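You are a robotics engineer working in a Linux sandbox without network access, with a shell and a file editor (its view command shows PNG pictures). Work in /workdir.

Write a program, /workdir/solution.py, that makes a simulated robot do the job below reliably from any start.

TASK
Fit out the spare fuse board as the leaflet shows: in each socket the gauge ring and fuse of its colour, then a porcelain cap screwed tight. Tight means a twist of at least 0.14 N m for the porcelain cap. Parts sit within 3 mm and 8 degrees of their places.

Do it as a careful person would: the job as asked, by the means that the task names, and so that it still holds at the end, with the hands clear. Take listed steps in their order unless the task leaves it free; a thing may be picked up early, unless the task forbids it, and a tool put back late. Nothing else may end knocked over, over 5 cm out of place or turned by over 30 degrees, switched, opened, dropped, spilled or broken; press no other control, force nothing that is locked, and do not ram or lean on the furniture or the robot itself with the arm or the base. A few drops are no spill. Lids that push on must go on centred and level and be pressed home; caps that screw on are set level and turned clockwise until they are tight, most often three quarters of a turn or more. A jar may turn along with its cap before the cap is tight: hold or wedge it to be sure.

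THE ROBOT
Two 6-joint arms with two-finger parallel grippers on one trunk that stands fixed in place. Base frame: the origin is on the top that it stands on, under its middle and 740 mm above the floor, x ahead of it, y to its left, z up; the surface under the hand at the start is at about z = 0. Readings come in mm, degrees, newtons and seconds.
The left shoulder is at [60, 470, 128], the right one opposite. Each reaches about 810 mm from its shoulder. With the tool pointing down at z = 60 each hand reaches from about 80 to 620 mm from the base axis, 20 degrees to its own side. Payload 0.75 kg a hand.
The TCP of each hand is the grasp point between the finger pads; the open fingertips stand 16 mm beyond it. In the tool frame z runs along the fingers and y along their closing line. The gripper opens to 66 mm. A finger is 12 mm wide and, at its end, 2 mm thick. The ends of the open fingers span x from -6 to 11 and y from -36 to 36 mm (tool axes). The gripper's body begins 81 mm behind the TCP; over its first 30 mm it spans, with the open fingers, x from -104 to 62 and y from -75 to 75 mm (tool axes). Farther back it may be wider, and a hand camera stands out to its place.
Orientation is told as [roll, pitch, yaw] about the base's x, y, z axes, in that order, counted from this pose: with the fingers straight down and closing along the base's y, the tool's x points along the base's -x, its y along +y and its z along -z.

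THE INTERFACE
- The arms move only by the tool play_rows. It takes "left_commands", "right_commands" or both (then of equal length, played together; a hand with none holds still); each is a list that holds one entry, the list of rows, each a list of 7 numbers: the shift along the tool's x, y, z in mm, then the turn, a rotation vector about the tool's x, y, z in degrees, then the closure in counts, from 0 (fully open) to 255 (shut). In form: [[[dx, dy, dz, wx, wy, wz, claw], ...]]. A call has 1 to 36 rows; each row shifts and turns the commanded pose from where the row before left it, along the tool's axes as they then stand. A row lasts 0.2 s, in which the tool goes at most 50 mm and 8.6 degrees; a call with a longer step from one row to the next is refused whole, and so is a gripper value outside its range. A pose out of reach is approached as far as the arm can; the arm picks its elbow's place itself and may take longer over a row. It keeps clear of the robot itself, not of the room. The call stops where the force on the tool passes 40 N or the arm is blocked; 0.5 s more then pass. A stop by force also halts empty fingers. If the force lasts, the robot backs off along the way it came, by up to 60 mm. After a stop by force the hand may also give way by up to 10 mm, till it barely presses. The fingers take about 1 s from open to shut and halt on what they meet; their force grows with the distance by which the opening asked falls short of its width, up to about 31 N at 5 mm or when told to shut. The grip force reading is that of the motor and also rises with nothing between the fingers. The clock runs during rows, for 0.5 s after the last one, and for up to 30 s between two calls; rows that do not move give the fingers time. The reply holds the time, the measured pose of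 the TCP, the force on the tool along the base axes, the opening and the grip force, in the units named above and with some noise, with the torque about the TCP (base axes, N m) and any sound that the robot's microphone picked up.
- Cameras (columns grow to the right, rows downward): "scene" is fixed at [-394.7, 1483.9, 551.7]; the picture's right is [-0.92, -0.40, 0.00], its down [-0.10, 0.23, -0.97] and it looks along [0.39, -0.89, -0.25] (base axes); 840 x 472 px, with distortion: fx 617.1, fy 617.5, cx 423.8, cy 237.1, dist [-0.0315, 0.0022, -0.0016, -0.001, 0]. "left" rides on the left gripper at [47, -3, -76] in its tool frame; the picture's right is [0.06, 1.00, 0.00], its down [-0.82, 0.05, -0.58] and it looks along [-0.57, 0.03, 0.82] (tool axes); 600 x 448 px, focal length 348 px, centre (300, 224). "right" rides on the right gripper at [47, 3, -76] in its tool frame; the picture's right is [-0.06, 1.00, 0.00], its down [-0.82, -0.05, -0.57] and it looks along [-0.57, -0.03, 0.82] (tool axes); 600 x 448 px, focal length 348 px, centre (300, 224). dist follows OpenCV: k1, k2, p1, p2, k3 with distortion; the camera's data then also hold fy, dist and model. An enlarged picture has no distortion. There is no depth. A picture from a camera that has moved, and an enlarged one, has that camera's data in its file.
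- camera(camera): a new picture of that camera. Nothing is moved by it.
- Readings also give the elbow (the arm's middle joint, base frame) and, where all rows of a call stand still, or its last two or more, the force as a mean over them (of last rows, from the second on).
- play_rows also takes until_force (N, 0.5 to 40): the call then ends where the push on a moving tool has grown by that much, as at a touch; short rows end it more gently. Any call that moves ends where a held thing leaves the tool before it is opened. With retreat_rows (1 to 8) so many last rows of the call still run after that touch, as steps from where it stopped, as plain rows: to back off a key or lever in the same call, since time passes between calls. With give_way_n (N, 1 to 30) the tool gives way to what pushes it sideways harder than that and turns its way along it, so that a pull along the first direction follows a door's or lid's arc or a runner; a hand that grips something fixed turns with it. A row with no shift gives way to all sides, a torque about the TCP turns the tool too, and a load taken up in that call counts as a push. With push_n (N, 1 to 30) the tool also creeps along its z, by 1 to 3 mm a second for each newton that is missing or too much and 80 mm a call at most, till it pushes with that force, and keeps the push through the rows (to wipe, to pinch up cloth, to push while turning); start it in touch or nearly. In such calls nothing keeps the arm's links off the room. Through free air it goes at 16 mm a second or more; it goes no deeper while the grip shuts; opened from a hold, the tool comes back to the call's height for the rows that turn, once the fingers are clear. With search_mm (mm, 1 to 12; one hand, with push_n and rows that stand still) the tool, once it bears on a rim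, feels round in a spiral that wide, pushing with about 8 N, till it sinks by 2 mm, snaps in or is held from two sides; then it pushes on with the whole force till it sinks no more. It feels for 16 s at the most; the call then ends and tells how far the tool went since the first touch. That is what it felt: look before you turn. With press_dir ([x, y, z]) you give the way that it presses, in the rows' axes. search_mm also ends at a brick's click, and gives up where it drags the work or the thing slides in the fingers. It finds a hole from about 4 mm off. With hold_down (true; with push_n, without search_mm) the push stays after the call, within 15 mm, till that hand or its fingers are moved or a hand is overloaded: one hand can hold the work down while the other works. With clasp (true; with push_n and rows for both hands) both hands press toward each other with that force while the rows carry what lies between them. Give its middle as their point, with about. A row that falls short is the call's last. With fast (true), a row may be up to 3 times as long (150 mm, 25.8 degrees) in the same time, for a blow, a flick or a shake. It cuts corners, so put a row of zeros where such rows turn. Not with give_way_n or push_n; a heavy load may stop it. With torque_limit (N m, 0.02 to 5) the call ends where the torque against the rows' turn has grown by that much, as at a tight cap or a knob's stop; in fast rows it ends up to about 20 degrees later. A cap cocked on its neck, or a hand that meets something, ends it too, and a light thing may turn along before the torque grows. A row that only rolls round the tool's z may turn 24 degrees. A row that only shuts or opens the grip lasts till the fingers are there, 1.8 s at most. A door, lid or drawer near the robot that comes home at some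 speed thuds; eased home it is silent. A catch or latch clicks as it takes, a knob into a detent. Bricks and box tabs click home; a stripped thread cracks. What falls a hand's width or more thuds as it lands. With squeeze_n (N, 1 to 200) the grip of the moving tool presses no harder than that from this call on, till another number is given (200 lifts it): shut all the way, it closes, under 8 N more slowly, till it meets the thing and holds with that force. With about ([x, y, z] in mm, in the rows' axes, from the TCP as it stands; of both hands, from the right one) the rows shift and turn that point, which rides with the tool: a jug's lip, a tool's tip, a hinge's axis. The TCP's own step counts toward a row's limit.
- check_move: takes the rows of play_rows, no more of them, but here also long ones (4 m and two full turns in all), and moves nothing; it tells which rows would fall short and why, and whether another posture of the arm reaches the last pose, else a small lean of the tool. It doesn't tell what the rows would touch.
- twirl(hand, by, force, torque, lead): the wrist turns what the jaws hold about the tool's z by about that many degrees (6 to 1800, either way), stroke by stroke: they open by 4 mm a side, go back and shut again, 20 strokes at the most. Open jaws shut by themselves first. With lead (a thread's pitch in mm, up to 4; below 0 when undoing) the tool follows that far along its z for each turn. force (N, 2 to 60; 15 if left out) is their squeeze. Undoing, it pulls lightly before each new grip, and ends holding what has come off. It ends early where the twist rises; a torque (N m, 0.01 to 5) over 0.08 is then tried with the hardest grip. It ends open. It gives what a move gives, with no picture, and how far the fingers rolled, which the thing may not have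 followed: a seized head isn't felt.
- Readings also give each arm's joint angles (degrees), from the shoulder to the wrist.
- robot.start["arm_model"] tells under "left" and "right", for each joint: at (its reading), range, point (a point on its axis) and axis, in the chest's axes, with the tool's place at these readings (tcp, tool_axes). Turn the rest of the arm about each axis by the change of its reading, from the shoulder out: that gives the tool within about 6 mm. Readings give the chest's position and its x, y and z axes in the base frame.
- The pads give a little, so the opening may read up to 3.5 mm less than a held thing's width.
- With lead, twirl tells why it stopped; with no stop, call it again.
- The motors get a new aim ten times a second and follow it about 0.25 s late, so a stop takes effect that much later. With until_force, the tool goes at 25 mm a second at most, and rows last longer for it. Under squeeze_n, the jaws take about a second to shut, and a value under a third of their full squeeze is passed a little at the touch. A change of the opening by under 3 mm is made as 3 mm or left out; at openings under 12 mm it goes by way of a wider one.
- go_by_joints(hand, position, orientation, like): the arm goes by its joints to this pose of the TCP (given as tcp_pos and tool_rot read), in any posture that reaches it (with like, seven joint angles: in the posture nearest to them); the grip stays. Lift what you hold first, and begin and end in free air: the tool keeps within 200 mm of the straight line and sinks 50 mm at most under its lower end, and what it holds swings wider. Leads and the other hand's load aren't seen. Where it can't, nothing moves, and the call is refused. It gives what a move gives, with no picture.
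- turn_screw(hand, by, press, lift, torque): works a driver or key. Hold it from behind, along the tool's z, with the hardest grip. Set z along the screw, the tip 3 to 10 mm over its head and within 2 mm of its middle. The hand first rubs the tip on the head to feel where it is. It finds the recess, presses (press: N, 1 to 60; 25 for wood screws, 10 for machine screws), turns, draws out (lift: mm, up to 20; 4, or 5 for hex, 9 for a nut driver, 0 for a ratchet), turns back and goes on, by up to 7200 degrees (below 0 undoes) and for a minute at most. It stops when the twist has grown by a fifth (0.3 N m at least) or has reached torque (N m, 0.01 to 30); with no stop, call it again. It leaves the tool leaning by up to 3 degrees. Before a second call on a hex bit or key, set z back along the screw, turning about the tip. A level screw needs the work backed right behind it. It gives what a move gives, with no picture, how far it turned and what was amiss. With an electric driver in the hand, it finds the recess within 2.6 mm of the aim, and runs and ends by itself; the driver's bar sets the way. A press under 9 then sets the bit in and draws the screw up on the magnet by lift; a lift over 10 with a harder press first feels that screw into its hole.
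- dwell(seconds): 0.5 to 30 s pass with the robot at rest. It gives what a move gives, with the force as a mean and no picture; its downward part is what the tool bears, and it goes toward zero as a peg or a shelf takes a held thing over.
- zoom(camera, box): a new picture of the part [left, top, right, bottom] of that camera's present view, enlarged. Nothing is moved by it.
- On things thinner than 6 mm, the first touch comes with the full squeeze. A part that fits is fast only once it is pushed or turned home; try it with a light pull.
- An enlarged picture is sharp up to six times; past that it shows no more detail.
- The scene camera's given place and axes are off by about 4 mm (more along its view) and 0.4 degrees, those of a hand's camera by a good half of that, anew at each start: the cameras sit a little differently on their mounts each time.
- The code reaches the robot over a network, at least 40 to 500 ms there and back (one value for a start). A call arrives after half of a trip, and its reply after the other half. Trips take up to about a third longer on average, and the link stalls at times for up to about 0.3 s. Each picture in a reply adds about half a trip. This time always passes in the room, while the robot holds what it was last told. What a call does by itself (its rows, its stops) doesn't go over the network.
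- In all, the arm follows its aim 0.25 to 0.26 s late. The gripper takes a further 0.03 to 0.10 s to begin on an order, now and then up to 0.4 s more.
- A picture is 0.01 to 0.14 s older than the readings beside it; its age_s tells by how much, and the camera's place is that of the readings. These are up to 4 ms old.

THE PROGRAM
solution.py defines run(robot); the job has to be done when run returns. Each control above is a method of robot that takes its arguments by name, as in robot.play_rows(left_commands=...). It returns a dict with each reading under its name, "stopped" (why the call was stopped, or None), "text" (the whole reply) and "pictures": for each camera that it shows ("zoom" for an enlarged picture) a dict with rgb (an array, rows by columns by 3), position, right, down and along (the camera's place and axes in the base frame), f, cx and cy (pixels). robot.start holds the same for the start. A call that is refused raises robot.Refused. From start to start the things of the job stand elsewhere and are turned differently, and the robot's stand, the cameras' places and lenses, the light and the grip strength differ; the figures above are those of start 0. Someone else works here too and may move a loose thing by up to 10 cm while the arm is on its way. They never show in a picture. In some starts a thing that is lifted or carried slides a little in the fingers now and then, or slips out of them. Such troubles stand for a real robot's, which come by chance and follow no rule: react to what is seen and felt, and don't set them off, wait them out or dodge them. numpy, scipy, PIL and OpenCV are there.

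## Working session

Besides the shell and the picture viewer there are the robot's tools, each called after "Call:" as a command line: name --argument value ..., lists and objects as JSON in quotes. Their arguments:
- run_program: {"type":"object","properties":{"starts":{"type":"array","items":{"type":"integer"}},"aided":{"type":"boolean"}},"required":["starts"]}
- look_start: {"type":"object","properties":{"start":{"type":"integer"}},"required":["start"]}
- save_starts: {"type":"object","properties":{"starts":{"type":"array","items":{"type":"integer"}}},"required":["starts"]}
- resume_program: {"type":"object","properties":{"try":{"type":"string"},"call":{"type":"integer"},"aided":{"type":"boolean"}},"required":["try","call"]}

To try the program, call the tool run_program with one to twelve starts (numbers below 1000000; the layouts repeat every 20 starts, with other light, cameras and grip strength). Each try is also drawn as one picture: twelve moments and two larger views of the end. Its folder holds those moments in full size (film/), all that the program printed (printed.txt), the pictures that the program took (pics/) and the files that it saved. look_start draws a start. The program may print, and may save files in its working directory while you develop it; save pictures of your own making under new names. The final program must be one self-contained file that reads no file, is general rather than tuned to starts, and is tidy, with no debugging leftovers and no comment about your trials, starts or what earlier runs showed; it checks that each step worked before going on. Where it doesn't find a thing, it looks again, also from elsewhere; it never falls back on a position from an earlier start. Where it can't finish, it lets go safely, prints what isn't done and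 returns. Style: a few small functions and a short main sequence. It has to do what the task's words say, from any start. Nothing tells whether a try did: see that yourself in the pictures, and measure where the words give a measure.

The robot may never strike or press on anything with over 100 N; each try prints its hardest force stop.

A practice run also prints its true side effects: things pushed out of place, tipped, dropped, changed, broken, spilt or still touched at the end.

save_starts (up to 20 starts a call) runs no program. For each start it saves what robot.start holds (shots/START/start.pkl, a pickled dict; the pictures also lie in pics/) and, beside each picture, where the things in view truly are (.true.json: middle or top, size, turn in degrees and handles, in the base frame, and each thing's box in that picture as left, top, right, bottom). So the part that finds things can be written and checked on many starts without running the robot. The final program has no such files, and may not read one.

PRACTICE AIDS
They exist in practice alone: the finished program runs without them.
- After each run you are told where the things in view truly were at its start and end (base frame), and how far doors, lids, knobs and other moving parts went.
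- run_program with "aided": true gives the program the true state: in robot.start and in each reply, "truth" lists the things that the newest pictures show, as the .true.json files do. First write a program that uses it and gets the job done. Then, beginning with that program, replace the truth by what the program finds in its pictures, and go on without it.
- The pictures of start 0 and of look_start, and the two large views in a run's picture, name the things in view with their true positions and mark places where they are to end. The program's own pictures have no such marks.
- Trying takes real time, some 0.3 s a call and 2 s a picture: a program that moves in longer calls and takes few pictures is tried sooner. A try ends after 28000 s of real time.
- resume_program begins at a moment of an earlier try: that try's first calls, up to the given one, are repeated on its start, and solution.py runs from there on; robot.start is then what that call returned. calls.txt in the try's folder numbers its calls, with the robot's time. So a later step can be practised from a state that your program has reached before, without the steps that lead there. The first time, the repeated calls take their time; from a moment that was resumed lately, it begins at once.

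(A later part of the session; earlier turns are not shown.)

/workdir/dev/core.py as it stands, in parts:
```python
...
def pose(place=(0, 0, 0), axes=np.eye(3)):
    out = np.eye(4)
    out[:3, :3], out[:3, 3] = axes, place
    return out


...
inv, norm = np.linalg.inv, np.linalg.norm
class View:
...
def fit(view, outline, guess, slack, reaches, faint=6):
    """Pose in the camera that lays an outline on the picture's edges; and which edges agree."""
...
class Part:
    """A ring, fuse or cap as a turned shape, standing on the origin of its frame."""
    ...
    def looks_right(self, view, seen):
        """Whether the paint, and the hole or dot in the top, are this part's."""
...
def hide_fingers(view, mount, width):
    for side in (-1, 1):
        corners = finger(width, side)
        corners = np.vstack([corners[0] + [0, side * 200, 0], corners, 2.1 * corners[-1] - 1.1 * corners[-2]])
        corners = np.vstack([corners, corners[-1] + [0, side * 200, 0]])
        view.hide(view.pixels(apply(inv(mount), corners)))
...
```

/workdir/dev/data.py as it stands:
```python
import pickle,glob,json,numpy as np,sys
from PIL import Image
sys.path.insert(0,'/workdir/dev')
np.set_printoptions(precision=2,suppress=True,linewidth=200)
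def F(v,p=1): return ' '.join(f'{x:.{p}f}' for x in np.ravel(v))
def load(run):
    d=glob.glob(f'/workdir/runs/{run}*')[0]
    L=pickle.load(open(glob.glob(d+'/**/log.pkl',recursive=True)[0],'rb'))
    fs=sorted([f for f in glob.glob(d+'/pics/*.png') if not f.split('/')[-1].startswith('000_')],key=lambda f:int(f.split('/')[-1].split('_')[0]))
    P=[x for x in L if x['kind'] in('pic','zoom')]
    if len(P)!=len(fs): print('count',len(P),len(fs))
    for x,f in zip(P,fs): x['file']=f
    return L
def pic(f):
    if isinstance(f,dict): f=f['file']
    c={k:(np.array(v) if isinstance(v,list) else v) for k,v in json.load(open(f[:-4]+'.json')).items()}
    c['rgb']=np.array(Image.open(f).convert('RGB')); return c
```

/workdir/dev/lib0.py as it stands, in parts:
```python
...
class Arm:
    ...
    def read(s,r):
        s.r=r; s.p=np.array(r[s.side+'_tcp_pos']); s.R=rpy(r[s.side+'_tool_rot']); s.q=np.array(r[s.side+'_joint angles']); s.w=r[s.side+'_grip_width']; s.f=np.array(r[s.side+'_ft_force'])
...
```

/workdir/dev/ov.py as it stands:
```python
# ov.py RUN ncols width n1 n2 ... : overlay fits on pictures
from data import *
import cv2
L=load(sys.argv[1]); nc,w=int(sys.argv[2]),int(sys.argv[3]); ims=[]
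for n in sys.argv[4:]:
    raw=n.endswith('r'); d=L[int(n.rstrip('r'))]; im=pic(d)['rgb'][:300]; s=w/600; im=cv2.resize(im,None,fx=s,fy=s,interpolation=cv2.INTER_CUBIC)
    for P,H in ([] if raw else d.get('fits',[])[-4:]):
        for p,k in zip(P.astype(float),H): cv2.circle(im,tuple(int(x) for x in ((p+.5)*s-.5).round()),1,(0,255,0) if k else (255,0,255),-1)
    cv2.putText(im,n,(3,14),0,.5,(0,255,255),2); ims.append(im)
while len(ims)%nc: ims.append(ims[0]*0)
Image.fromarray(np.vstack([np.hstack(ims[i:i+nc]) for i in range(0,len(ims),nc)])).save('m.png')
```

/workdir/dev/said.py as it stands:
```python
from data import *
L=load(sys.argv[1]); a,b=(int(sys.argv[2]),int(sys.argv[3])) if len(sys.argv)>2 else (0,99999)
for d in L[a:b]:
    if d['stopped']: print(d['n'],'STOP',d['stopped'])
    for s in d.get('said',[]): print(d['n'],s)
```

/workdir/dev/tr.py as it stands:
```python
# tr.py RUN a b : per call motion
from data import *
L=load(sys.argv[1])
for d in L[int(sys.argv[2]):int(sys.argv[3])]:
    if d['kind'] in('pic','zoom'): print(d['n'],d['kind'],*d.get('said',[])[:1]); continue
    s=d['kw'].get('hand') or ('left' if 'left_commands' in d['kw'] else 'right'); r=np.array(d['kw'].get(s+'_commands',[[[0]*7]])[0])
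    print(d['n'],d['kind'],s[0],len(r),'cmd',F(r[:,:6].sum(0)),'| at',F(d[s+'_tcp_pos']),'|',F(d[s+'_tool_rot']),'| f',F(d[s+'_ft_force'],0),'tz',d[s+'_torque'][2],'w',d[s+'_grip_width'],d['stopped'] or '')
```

```bash
cd /workdir/dev; python3 said.py 012 | cut -c1-200 | grep -v -e False -e ' cal ' -e board -e moving | tail -75
```

```text
213 gripped 20.0 -0.2 0.1 42.4
216 held 20.0 72 0.78 d -0.5 -0.1 -0.8 r -0.4 0.5 0.0
216 aim 211 0.83 d 2.1 -0.8 -1.1 r 0.1 0.4 0.0
227 descend 11 0.5 -0.5 0.1 0.0
230 ===== green fuse 0 0 51
232 measure green fuse 442.9 362.8 8.4 89 0.84 True
234 measure green fuse 443.0 363.1 7.7 95 0.87 True
239 descend 5 -0.1 0.4 0.4 0.0
240 gripped 20.0 -0.1 -0.5 44.5
243 held 20.0 76 0.83 d -0.2 -0.1 -1.1 r -0.0 0.4 -0.0
243 aim 151 0.86 d 2.6 -0.1 -0.7 r -0.0 0.3 0.0
256 descend 13 0.6 -0.1 -0.7 0.0
259 ===== blue fuse 3 9 9
261 measure blue fuse 443.1 319.0 7.9 99 0.87 True
263 measure blue fuse 442.9 318.9 7.4 93 0.79 True
268 descend 5 0.2 -0.5 0.6 0.0
269 gripped 20.0 4.7 0.4 44.3
272 held 20.0 89 0.95 d -0.0 -0.0 0.5 r -0.0 0.0 -0.0
272 aim 103 0.87 d 0.7 -2.5 -1.2 r 0.1 0.2 0.0
282 descend 10 -1.5 0.1 -0.9 0.0
285 ===== yellow fuse 4 22 0
287 measure yellow fuse 441.9 406.7 7.9 108 0.88 True
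289 measure yellow fuse 441.7 406.7 7.3 117 0.95 True
294 descend 5 -0.6 -0.5 -0.1 0.0
295 gripped 19.8 9.9 0.6 42.2
298 held 19.8 93 0.94 d -0.7 -0.1 -0.8 r -0.3 0.3 -0.0
298 aim 64 0.89 d 0.2 -3.2 -1.7 r 0.2 0.3 0.1
310 descend 12 -0.7 0.3 -0.2 0.0
313 ===== porcelain cap 2 22 0
317 sighted porc(28 -29) porc(36 -27) porc(43 -33)
319 measure porcelain cap 426.8 -331.0 7.1 111 0.93 True
321 measure porcelain cap 426.9 -331.1 6.0 111 0.91 True
326 descend 5 -0.5 -0.2 0.3 0.0
327 gripped 33.3 -0.6 0.2 34.4
330 held 33.3 92 0.96 d -0.0 0.1 -0.1 r 0.1 0.1 -0.0
334 descend 4 -0.1 -0.2 0.3 0.0
339 measure porcelain cap 274.2 -3.2 0.3 107 0.88 True
341 measure porcelain cap 274.6 -3.4 -0.6 116 0.95 True
346 descend 5 -0.2 0.3 -0.9 0.0
347 gripped 32.8 -0.3 0.0 33.2
350 held 32.8 86 0.91 d 1.1 -0.0 1.5 r 0.1 0.1 -0.0
350 aim 248 0.74 d 1.6 -1.8 -1.1 r 0.1 0.3 0.0
365 descend 15 0.0 -0.0 4.9 12.3
368 STOP the force on the tool changed by as much as was asked; the commanded pose is now the measured one
368 time: 540.1
left_tcp_pos: [405.1, 64.4, 124.9]
left_tool_rot: [2.1, -1.8, 136.3]
left_ft_force: [-2.1, 2.3, -2.8]
left_torque: [-0.29, -0.18, 0.01]
left_grip_width: 65.8
left_gripper_force: 0.0
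left_joint angles: [48.8, 39.8, 0.0, 49.4, 2.2, 92.3, -174.9]
left_elbow: [216.9, 291.0, 320.2]
right_tcp_pos: [250.7, -356.3, 203.7]
right_tool_rot: [-2.5, -1.8, 0.7]
right_ft_force: [0.7, 0.3, 0.8]
right_torque: [-0.04, 0.0, 0.03]
right_grip_width: 66.0
right_gripper_force: 0.1
right_joint angles: [33.5, -26.0, 0.0, 119.9, -3.0, 85.9, 33.0]
right_elbow: [-5.0, -513.0, 424.1]
chest position: [-0.0, 0.1, 128.0]
chest axes: [[1.0, 0.0, 0.0], [0.0, 1.0, 0.0], [0.0, 0.0, 1.0]]
stopped: the force on the tool changed by as much as was asked; the commanded pose is now the measured one
fingers rolled: 380.0
strokes: 3
372 ===== porcelain cap 1 35 0
376 measure porcelain cap 359.9 -272.1 7.2 106 0.88 True
379 measure porcelain cap 360.1 -272.2 6.3 113 0.92 True
384 descend 5 0.5 0.1 0.4 0.0
385 gripped 33.3 0.5 0.2 34.5
388 held 33.3 91 0.94 d 0.4 -0.0 -0.9 r -0.1 0.2 -0.0
393 descend 5 -0.7 -0.7 0.2 0.4
399 measure porcelain cap 276.2 -3.1 1.3 92 0.85 True
402 measure porcelain cap 274.0 -2.3 0.3 113 0.87 True
```

```bash
cd /workdir/dev; ls -la --time-style=full-iso ../runs/012_start*/{printed.txt,log.pkl,solution.py} | cut -c30-; python3 said.py 012_start2 0 140 | grep 'measure blue' | head -8; python3 tr.py 012_start2 351 373 | cut -c1-150;  python3 tr.py 012_start2 396 404 | cut -c1-150; python3 said.py 012_start0 | cut -c1-110 | grep -e ==== -e held -e MISHAP -e STOP -e 'descend.* [0-9.]*[1-9][0-9.]*$' -e rolled -e strokes
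```

```text
133 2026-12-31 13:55:02.291638516 +0000 ../runs/012_start0/log.pkl
047 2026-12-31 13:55:02.299638516 +0000 ../runs/012_start0/printed.txt
176 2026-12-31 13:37:12.809811331 +0000 ../runs/012_start0/solution.py
621 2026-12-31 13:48:15.799623659 +0000 ../runs/012_start2/log.pkl
721 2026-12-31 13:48:15.803623659 +0000 ../runs/012_start2/printed.txt
176 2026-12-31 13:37:12.667599422 +0000 ../runs/012_start2/solution.py
99 measure blue ring 288.0 421.0 4.9 101 0.91 True
101 measure blue ring 288.2 421.2 4.3 100 0.90 False
101 measure blue ring 283.7 420.6 3.7 26 0.23 False
101 measure blue ring 268.1 427.0 6.1 13 0.12 False
105 measure blue ring 288.1 421.1 4.6 97 0.87 True
107 measure blue ring 288.4 421.2 4.4 100 0.90 False
107 measure blue ring 284.3 420.7 3.3 26 0.23 False
107 measure blue ring 275.2 424.5 5.7 22 0.20 False
351 play l 1 cmd -0.9 -0.6 6.1 0.2 -0.2 0.0 | at 404.1 64.8 120.5 | -1.0 1.7 2.1 | f 1 -1 4 tz 0.03 w 32.8 
352 play l 1 cmd -0.0 -0.9 4.0 0.2 0.0 0.0 | at 404.0 64.1 115.5 | -1.3 1.9 2.1 | f 0 -0 4 tz -0.02 w 32.8 
353 play l 1 cmd -0.1 -0.3 2.0 0.1 -0.0 0.0 | at 404.1 63.8 113.9 | -1.4 1.9 2.1 | f 2 -1 5 tz 0.0 w 32.8 
354 play l 1 cmd -0.1 -0.1 2.0 0.1 -0.0 0.0 | at 403.9 63.8 111.6 | -1.4 1.9 2.1 | f 1 -0 5 tz -0.01 w 32.8 
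355 play l 1 cmd -0.1 0.1 3.5 -0.0 -0.0 -0.0 | at 403.8 64.2 108.8 | -1.3 1.9 2.1 | f 1 -1 5 tz 0.01 w 32.8 
356 play l 1 cmd -0.1 0.1 3.5 -0.0 -0.0 -0.0 | at 404.0 63.7 105.6 | -1.4 1.9 2.2 | f 0 -1 4 tz 0.0 w 32.8 
357 play l 1 cmd -0.1 0.1 3.5 -0.0 -0.0 -0.0 | at 404.7 63.3 102.0 | -1.4 1.9 2.2 | f 1 -1 4 tz -0.01 w 32.8 
358 play l 1 cmd -0.1 0.1 3.5 -0.0 -0.0 -0.0 | at 404.4 63.4 98.6 | -1.4 1.9 2.1 | f 1 -0 4 tz -0.02 w 32.8 
359 play l 1 cmd -0.1 0.1 3.5 -0.0 -0.0 -0.0 | at 404.3 63.7 95.2 | -1.3 1.9 2.1 | f 0 -1 4 tz -0.01 w 32.8 
360 play l 1 cmd -0.1 0.1 3.5 -0.0 -0.0 -0.0 | at 404.6 63.4 90.8 | -1.3 1.9 2.2 | f 2 -2 3 tz -0.03 w 32.8 
361 play l 1 cmd -0.1 0.1 3.5 -0.0 -0.0 -0.0 | at 404.6 63.5 87.3 | -1.3 2.0 2.2 | f 0 -3 3 tz 0.01 w 32.8 
362 play l 1 cmd -0.1 0.1 3.5 -0.0 -0.0 -0.0 | at 404.2 63.3 86.9 | -1.3 2.0 2.2 | f 3 -3 11 tz 0.0 w 32.8 
363 play l 1 cmd -0.1 0.1 3.5 -0.0 -0.0 -0.0 | at 404.2 63.4 86.8 | -1.6 1.7 2.0 | f 5 -5 16 tz -0.05 w 32.8 
364 play l 1 cmd -0.1 0.1 3.5 -0.0 -0.0 -0.0 | at 404.2 63.6 86.5 | -1.8 1.6 2.0 | f 2 -3 18 tz 0.02 w 32.8 
365 play l 1 cmd -0.1 0.1 3.5 -0.0 -0.0 -0.0 | at 404.2 63.5 86.4 | -1.8 1.5 1.9 | f -1 1 19 tz -0.05 w 32.8 
366 play l 1 cmd 0.4 -0.2 -12.3 -0.0 -0.0 -0.0 | at 404.3 63.5 86.5 | -1.7 1.7 1.9 | f -9 11 -0 tz 0.01 w 32.8 
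367 pic
368 twirl l 1 cmd 0.0 0.0 0.0 0.0 0.0 0.0 | at 405.1 64.4 124.9 | 2.1 -1.8 136.3 | f -2 2 -3 tz 0.01 w 65.8 the force on the tool changed by as much a
369 play l 2 cmd -0.0 -0.0 0.0 0.0 0.0 -0.0 | at 405.5 63.8 128.3 | 2.1 -1.6 136.0 | f -5 5 -4 tz 0.04 w 47.6 
370 play l 7 cmd -0.8 0.8 -35.5 -0.1 0.1 0.2 | at 405.0 64.1 168.5 | 2.2 -1.1 135.7 | f -13 16 -6 tz 0.02 w 47.6 
371 pic moving 0.9
372 pic ===== porcelain cap 1 35 0
396 play r 24 cmd 15.0 -350.9 -111.3 1.3 2.1 0.1 | at 253.4 -352.4 203.1 | -2.3 -1.7 1.0 | f 6 4 2 tz 0.02 w 66.0 
397 play l 35 cmd 110.7 -68.3 125.6 0.5 1.2 158.8 | at 402.6 59.9 167.7 | 2.1 -1.3 135.0 | f -13 16 -5 tz 0.0 w 65.8 
398 pic moving 1.3
399 pic measure porcelain cap 276.2 -3.1 1.3 92 0.85 True
400 play l 23 cmd -68.4 -48.7 67.3 -2.0 -0.6 -113.1 | at 312.1 104.4 95.1 | -2.1 -2.6 -112.3 | f 9 -13 -2 tz -0.08 w 49.7 
401 pic moving 0.7
402 pic measure porcelain cap 274.0 -2.3 0.3 113 0.87 True
19 ===== grey ring 2 22 0
35 held 23.9 75 0.88 d 0.1 0.0 0.4 r -0.2 -0.4 -0.0
41 descend 6 -0.2 0.0 0.3 0.3
54 descend 4 0.0 0.2 0.4 0.1
58 held 24.2 75 0.89 d -1.4 0.1 0.2 r 0.0 -0.2 -0.0
71 ===== red ring 1 10 13
91 held 23.6 80 0.95 d 0.1 0.2 -0.1 r 0.1 -0.3 -0.0
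100 descend 9 0.7 -0.1 -0.5 0.6
103 ===== green ring 0 0 25
117 held 23.9 72 0.84 d 1.0 0.1 0.1 r -0.1 0.6 -0.0
127 ===== blue ring 3 36 0
141 held 24.2 75 0.87 d 1.1 0.1 1.2 r -0.1 -0.7 -0.0
163 held 24.2 82 0.96 d -0.7 -0.0 0.5 r 0.0 -0.3 0.0
169 descend 6 0.6 -0.9 0.5 0.6
173 ===== yellow ring 4 52 0
191 held 23.6 76 0.89 d 0.9 -0.0 -0.1 r -0.2 -0.7 -0.0
213 held 23.9 81 0.96 d -0.3 -0.1 0.2 r -0.0 -0.5 -0.0
226 ===== grey fuse 2 22 0
241 held 19.8 74 0.77 d 0.6 -0.1 0.2 r 0.2 -0.4 -0.0
261 ===== red fuse 1 10 13
275 held 19.8 91 0.95 d -0.1 0.0 -0.3 r 0.1 0.2 0.0
288 descend 13 0.7 -0.5 -0.3 2.3
292 ===== green fuse 0 0 25
305 held 19.8 70 0.77 d 0.1 0.1 -0.4 r 0.1 -0.0 0.0
316 ===== blue fuse 3 36 0
331 held 19.8 72 0.79 d 0.4 0.1 0.4 r -0.1 -0.0 -0.0
342 descend 11 1.3 -2.7 1.0 11.2
361 held 20.1 75 0.82 d -1.0 -0.4 0.2 r -0.7 -0.0 0.0
374 ===== yellow fuse 4 52 0
389 held 19.8 69 0.76 d 0.9 0.0 -0.5 r -0.1 -0.5 -0.0
399 descend 10 1.1 -1.6 1.6 11.2
418 held 20.1 75 0.82 d -0.2 -0.2 0.4 r -0.7 -0.3 0.0
429 ===== porcelain cap 2 0 22
441 descend 6 -0.5 0.4 0.6 0.4
445 held 33.2 81 0.85 d -0.5 0.0 0.4 r -0.1 0.3 -0.0
461 descend 16 -0.2 0.0 5.2 11.8
465 STOP the arm has no room for the strokes
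fingers rolled: 103.0
strokes: 5
stopped: the arm has no room for the strokes
469 ===== porcelain cap 1 13 10
483 held 33.2 87 0.92 d 0.2 -0.0 0.6 r 0.0 -0.0 -0.0
493 descend 10 -0.1 0.8 0.8 9.4
510 held 33.2 86 0.87 d 0.8 -0.1 0.5 r -0.2 0.2 0.0
528 descend 18 0.6 -0.8 5.3 13.9
532 STOP the grip shut on nothing
fingers rolled: 150.0
strokes: 2
535 ===== porcelain cap 0 25 0
549 held 32.5 83 0.90 d 0.1 0.0 0.8 r -0.1 0.2 0.0
550 descend 1 -0.2 -0.3 81.0 10.9
557 MISHAP a place is out of reach
557 ===== porcelain cap 3 0 36
557 MISHAP a place is out of reach
557 ===== porcelain cap 4 0 52
557 MISHAP a place is out of reach
```

```bash
cd /workdir/dev
cat >> data.py <<'E'
def view(d):
    import core
    v=core.View(pic(d),d['tool']@d['mount']); core.hide_fingers(v,d['mount'],d['width']); return v
E
python3 - <<'E'
from data import *
from core import *
L=load('012_start2'); v=view(L[101]); p=Part('ring','blue')
S,h=fit(v,p.outline,inv(v.frame)@pose([288.2,421.2,4.3]),[6,6,6,.5,.5,.01],(3,2,2)); print(p.looks_right(v,S),v.dbg2[:3])
for x,_ in v.dbg2[3]: print(np.median(x[0],0),np.median(cv2.cvtColor(x,cv2.COLOR_RGB2HSV)[0],0))
E
sed -n '1,3p' ../runs/012_start2/calls.txt; grep -n twirl ../runs/012_start*/calls.txt; python3 ov.py 012_start2 3 600 101r 350 367r 371r 339 230r
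```

```text
False (np.float32(0.015209649), np.float32(0.030437633), array([195.34, 187.62, 212.16], dtype=float32))
[195.34 187.62 212.16] [258.91   0.12 212.16]
[59.24 60.26 65.92] [231.21   0.13  65.92]
1 2.8 s play_rows
2 4.6 s play_rows
3 4.7 s camera
../runs/012_start0/calls.txt:465:465 678.3 s twirl
../runs/012_start0/calls.txt:532:532 812.5 s twirl
../runs/012_start2/calls.txt:368:368 540.1 s twirl
```

View /workdir/dev/m.png

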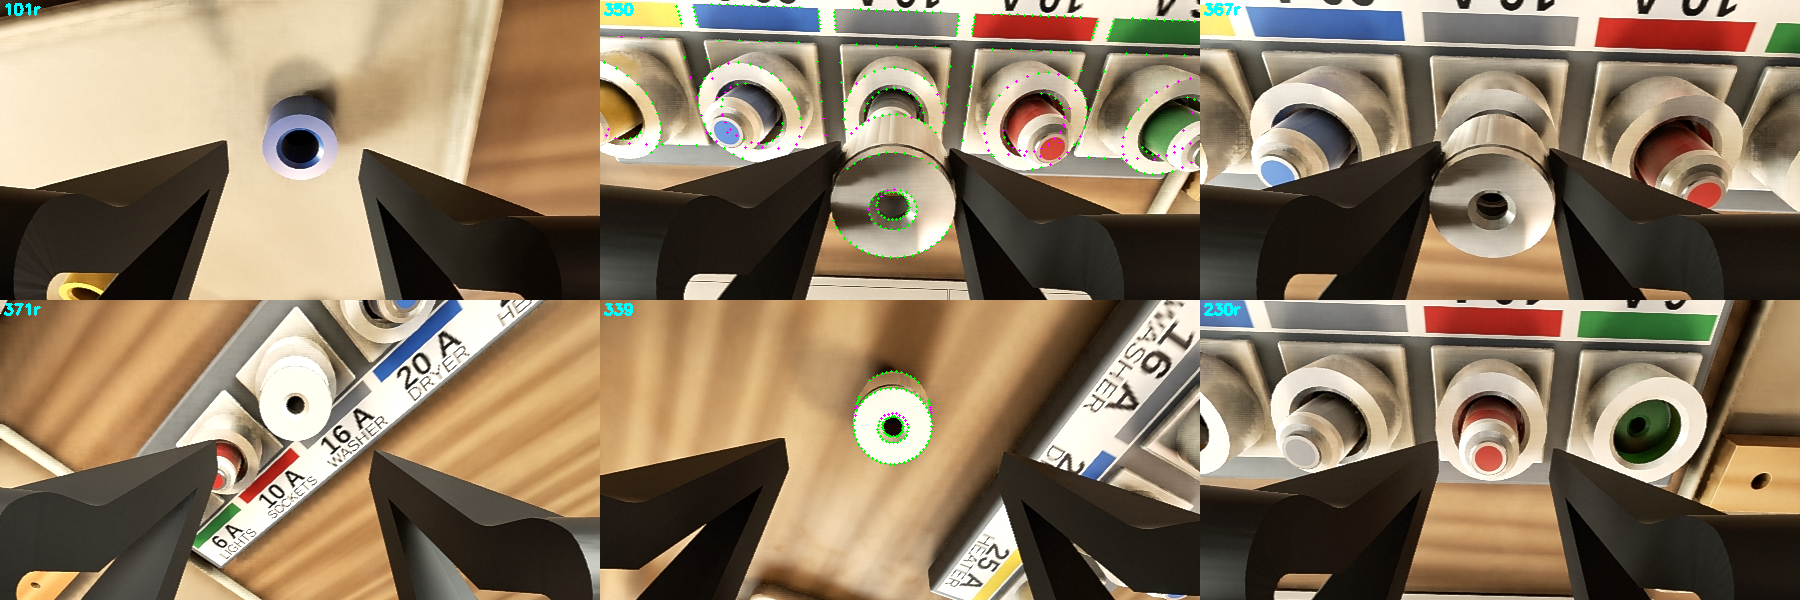

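```bash
cd /workdir; cat > solution.py <<'E'
def run(robot):
    print(list(robot.start)[-8:])
    def go(rows,**k):
        r=robot.play_rows(left_commands=[rows],**k)
        extra=[l for l in r['text'].split('\n') if not l.startswith(('left','right','time','chest'))]
        return f"z {r['left_tcp_pos'][2]} q6 {r['left_joint angles'][6]} tz {r['left_torque'][2]} fz {r['left_ft_force'][2]} w {r['left_grip_width']} {' '.join(extra)[:70]}"
    def cap():
        t=[t for t in robot.camera(camera='left')['truth'] if t['name']=='porcelain cap' and abs(t['centre'][1]-60)<20]
        return [(x['centre'],x['yaw'],x['tilt']) for x in t]
    print(cap())
    print(go([[0,0,5,0,0,0,255]]))
    for i in range(7): print(go([[0,0,0,0,0,10,255]]*3),cap() if i%2==0 else '')
    print('regrip',go([[0,0,0,0,0,0,80]]+[[0,0,0,0,0,-20,80]]*16+[[0,0,0,0,0,0,80],[0,0,0,0,0,0,255]]),cap())
    for i in range(21): print(go([[0,0,0,0,0,5,255]]*3),cap() if i%2==0 else '')
    print(go([[0,0,0,0,0,0,80]]+[[0,0,-10,0,0,0,80]]*5),cap())
E
```

```text
(no output)
```

Call:
resume_program --try "012_start2" --call 367 --aided true

```text
start 2: the program ran to its end; ended at 535 s after 49 calls; force stops 0; side effects: none; picture: runs/013_start2/film.png
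truly, at the start (base frame, mm): spare fuse board middle [392.0, 60.0, 27.0], turned -89.0 degrees; gauge ring middle [285.0, 298.0, 12.0], turned -90.0 degrees; fuse cartridge middle [440.0, 358.0, 32.0], turned -90.0 degrees; gauge ring middle [355.0, 423.0, 12.0], turned -90.0 degrees; fuse cartridge middle [440.0, 270.0, 32.0], turned -90.0 degrees; gauge ring middle [320.0, 358.0, 12.0], turned -90.0 degrees; fuse cartridge middle [440.0, 446.0, 32.0], turned -90.0 degrees; gauge ring middle [285.0, 418.0, 12.0], turned -90.0 degrees; fuse cartridge middle [440.0, 314.0, 32.0], turned -90.0 degrees; gauge ring middle [355.0, 293.0, 12.0], turned -90.0 degrees; fuse cartridge middle [440.0, 402.0, 32.0], turned -90.0 degrees; porcelain cap middle [277.0, -298.0, 24.0], turned 126.0 degrees; porcelain cap middle [180.0, -244.0, 19.0], turned -93.0 degrees; porcelain cap middle [360.0, -282.0, 24.0], turned -90.0 degrees; porcelain cap middle [425.0, -222.0, 24.0], turned -90.0 degrees; porcelain cap middle [425.0, -342.0, 24.0], turned -90.0 degrees
truly, at the end (base frame, mm): spare fuse board middle [392.0, 60.0, 27.0], turned -89.0 degrees; fuse cartridge middle [405.0, 186.0, 53.0], turned -90.0 degrees; fuse cartridge middle [406.0, 123.0, 53.0], turned -90.0 degrees; fuse cartridge middle [406.0, 60.0, 53.0], turned -89.0 degrees; gauge ring middle [283.0, 418.0, 12.0], turned -90.0 degrees; fuse cartridge middle [405.0, -3.0, 53.0], turned -143.0 degrees; fuse cartridge middle [407.0, -66.0, 53.0], turned -147.0 degrees; porcelain cap middle [277.0, -298.0, 24.0], turned 126.0 degrees; porcelain cap middle [180.0, -244.0, 19.0], turned -93.0 degrees; porcelain cap middle [360.0, -282.0, 24.0], turned -90.0 degrees; porcelain cap middle [425.0, -222.0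, 24.0], turned -90.0 degrees; porcelain cap middle [406.0, 60.0, 66.0], turned 172.0 degrees; fuse board leaflet middle [647.0, 41.0, 133.0], turned -90.0 degrees; porcelain cap tray middle [385.0, -282.0, 7.0], turned -90.0 degrees; fuse tray middle [383.0, 358.0, 11.0], turned -90.0 degrees
['right_joint angles', 'right_elbow', 'chest position', 'chest axes', 'taken', 'truth', 'pictures', 'arm_model']
[([406.0, 60.0, 71.0], -22.0, 0)]
z 86.6 q6 50.4 tz -0.05 fz 9.2 w 32.8 
z 86.3 q6 21.0 tz 0.03 fz 10.6 w 32.5  [([406.0, 60.0, 71.0], -52.0, 0)]
z 85.9 q6 -8.7 tz 0.06 fz 8.2 w 32.5  
z 85.3 q6 -38.8 tz -0.01 fz 13.4 w 32.5  [([406.0, 60.0, 70.0], -111.0, 0)]
z 84.9 q6 -68.7 tz 0.02 fz 5.7 w 32.5  
z 84.7 q6 -99.0 tz 0.06 fz 8.4 w 32.5  [([406.0, 60.0, 70.0], -170.0, 0)]
z 84.1 q6 -129.0 tz 0.05 fz 7.8 w 32.5  
z 83.8 q6 -158.9 tz 0.05 fz 5.2 w 32.5  [([406.0, 60.0, 69.0], 130.0, 0)]
regrip z 77.2 q6 160.3 tz -0.03 fz 4.1 w 32.8  [([406.0, 60.0, 69.0], 130.0, 0)]
z 77.1 q6 146.3 tz 0.05 fz 0.3 w 32.8  [([406.0, 60.0, 69.0], 116.0, 0)]
z 77.1 q6 131.2 tz 0.04 fz -0.3 w 32.8  
z 76.9 q6 116.0 tz 0.02 fz 0.9 w 32.8  [([406.0, 60.0, 69.0], 85.0, 0)]
z 76.8 q6 101.1 tz 0.03 fz 0.5 w 32.8  
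z 76.7 q6 86.4 tz 0.05 fz 2.9 w 32.8  [([406.0, 60.0, 69.0], 55.0, 0)]
z 76.6 q6 71.4 tz 0.1 fz 2.6 w 32.8  
z 76.4 q6 55.9 tz 0.04 fz -0.4 w 32.8  [([406.0, 60.0, 68.0], 24.0, 0)]
z 76.3 q6 41.4 tz 0.09 fz -0.1 w 32.8  
z 76.1 q6 26.3 tz 0.07 fz 0.8 w 32.8  [([406.0, 60.0, 68.0], -6.0, 0)]
z 76.0 q6 11.2 tz 0.07 fz 0.8 w 32.8  
z 76.0 q6 -3.9 tz 0.05 fz -0.7 w 32.5  [([406.0, 60.0, 68.0], -36.0, 0)]
z 76.0 q6 -18.9 tz 0.02 fz 0.2 w 32.5  
z 75.9 q6 -33.7 tz 0.08 fz 0.1 w 32.5  [([406.0, 60.0, 67.0], -67.0, 0)]
z 75.8 q6 -48.9 tz 0.08 fz -0.1 w 32.5  
z 75.6 q6 -63.8 tz 0.04 fz -0.6 w 32.5  [([406.0, 60.0, 67.0], -97.0, 0)]
z 75.3 q6 -79.1 tz 0.04 fz -0.1 w 32.5  
z 75.2 q6 -94.0 tz 0.04 fz 2.1 w 32.5  [([406.0, 60.0, 67.0], -128.0, 0)]
z 75.1 q6 -108.9 tz 0.08 fz 0.8 w 32.5  
z 74.9 q6 -123.7 tz 0.04 fz -0.2 w 32.5  [([406.0, 60.0, 66.0], -158.0, 0)]
z 74.8 q6 -138.7 tz 0.03 fz 0.0 w 32.5  
z 74.6 q6 -153.8 tz 0.05 fz 0.0 w 32.5  [([406.0, 60.0, 66.0], 172.0, 0)]
z 110.6 q6 -154.1 tz 0.02 fz -5.2 w 45.5  [([406.0, 60.0, 66.0], 172.0, 0)]
```

```bash
cd /workdir; tail -4 runs/013_start2/calls.txt; python3 - <<'E'
s=open('solution.py').read()
s=s[:s.index("    print(cap())")].replace("    print(list(robot.start)[-8:])\n","")+'''    go([[0,0,5,0,0,0,255]]+[[0,0,0,0,0,21,255]]*10)
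    back=[[0,0,0,0,0,0,80]]+[[0,0,0,0,0,-20,80]]*16+[[0,0,0,0,0,0,80],[0,0,0,0,0,0,255]]
    go(back); print(go([[0,0,0,0,0,21,255]]*15,torque_limit=.2),cap()); go(back); n=0
    for i in range(32):
        s=go([[0,0,0,0,0,5,255]]*2); n+=n>0 or float(s.split()[5])>.15
        if n or i%6==0: print(i,s,cap())
        if n>6: break
    print(go([[0,0,0,0,0,0,80]]+[[0,0,-10,0,0,0,80]]*5),cap())
'''
open('solution.py','w').write(s)
E
```

```text
413 532.4 s play_rows
414 532.5 s camera
415 534.5 s play_rows
416 534.6 s camera
```

Call:
resume_program --try "012_start2" --call 367 --aided true

```text
start 2: the program ran to its end; ended at 544 s after 49 calls; force stops 0; side effects: none; picture: runs/014_start2/film.png
truly, at the start (base frame, mm): spare fuse board middle [392.0, 60.0, 27.0], turned -89.0 degrees; gauge ring middle [285.0, 298.0, 12.0], turned -90.0 degrees; fuse cartridge middle [440.0, 358.0, 32.0], turned -90.0 degrees; gauge ring middle [355.0, 423.0, 12.0], turned -90.0 degrees; fuse cartridge middle [440.0, 270.0, 32.0], turned -90.0 degrees; gauge ring middle [320.0, 358.0, 12.0], turned -90.0 degrees; fuse cartridge middle [440.0, 446.0, 32.0], turned -90.0 degrees; gauge ring middle [285.0, 418.0, 12.0], turned -90.0 degrees; fuse cartridge middle [440.0, 314.0, 32.0], turned -90.0 degrees; gauge ring middle [355.0, 293.0, 12.0], turned -90.0 degrees; fuse cartridge middle [440.0, 402.0, 32.0], turned -90.0 degrees; porcelain cap middle [277.0, -298.0, 24.0], turned 126.0 degrees; porcelain cap middle [180.0, -244.0, 19.0], turned -93.0 degrees; porcelain cap middle [360.0, -282.0, 24.0], turned -90.0 degrees; porcelain cap middle [425.0, -222.0, 24.0], turned -90.0 degrees; porcelain cap middle [425.0, -342.0, 24.0], turned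 -90.0 degrees
truly, at the end (base frame, mm): spare fuse board middle [390.0, 61.0, 27.0], turned -90.0 degrees; fuse cartridge middle [404.0, 187.0, 53.0], turned -91.0 degrees; fuse cartridge middle [405.0, 124.0, 53.0], turned -91.0 degrees; fuse cartridge middle [405.0, 61.0, 53.0], turned -90.0 degrees; gauge ring middle [283.0, 418.0, 12.0], turned -90.0 degrees; fuse cartridge middle [403.0, -2.0, 53.0], turned -143.0 degrees; fuse cartridge middle [405.0, -65.0, 53.0], turned -147.0 degrees; porcelain cap middle [277.0, -298.0, 24.0], turned 126.0 degrees; porcelain cap middle [180.0, -244.0, 19.0], turned -93.0 degrees; porcelain cap middle [360.0, -282.0, 24.0], turned -90.0 degrees; porcelain cap middle [425.0, -222.0, 24.0], turned -90.0 degrees; porcelain cap middle [404.0, 61.0, 63.0], turned -114.0 degrees; fuse board leaflet middle [647.0, 41.0, 133.0], turned -90.0 degrees; porcelain cap tray middle [385.0, -282.0, 7.0], turned -90.0 degrees; fuse tray middle [383.0, 358.0, 11.0], turned -90.0 degrees
z 74.5 q6 -153.7 tz 0.1 fz -0.3 w 32.8  [([406.0, 60.0, 66.0], 174.0, 0)]
0 z 74.2 q6 155.9 tz 0.01 fz 1.0 w 33.3  [([406.0, 60.0, 66.0], 165.0, 0)]
6 z 73.6 q6 96.3 tz 0.07 fz 0.0 w 33.3  [([406.0, 60.0, 65.0], 106.0, 0)]
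12 z 73.2 q6 36.0 tz 0.02 fz 0.5 w 33.3  [([405.0, 61.0, 65.0], 45.0, 0)]
18 z 72.7 q6 -23.8 tz 0.04 fz -0.7 w 33.3  [([405.0, 61.0, 64.0], -15.0, 0)]
24 z 71.9 q6 -84.1 tz 0.03 fz 0.7 w 33.3  [([405.0, 61.0, 64.0], -75.0, 0)]
27 z 71.6 q6 -112.0 tz 0.38 fz -0.1 w 33.3  [([405.0, 61.0, 63.0], -103.0, 0)]
28 z 71.6 q6 -122.0 tz 0.35 fz 0.0 w 33.3  [([405.0, 61.0, 63.0], -113.0, 0)]
29 z 71.7 q6 -133.0 tz 0.21 fz 0.3 w 32.5  [([405.0, 61.0, 63.0], -113.0, 0)]
30 z 71.5 q6 -139.8 tz 0.71 fz 0.5 w 32.5  [([405.0, 61.0, 63.0], -113.0, 0)]
31 z 71.7 q6 -150.6 tz 0.6 fz 0.1 w 33.0  [([404.0, 61.0, 63.0], -114.0, 0)]
z 109.7 q6 -154.3 tz 0.03 fz -6.1 w 45.0  [([404.0, 61.0, 63.0], -114.0, 0)]
```

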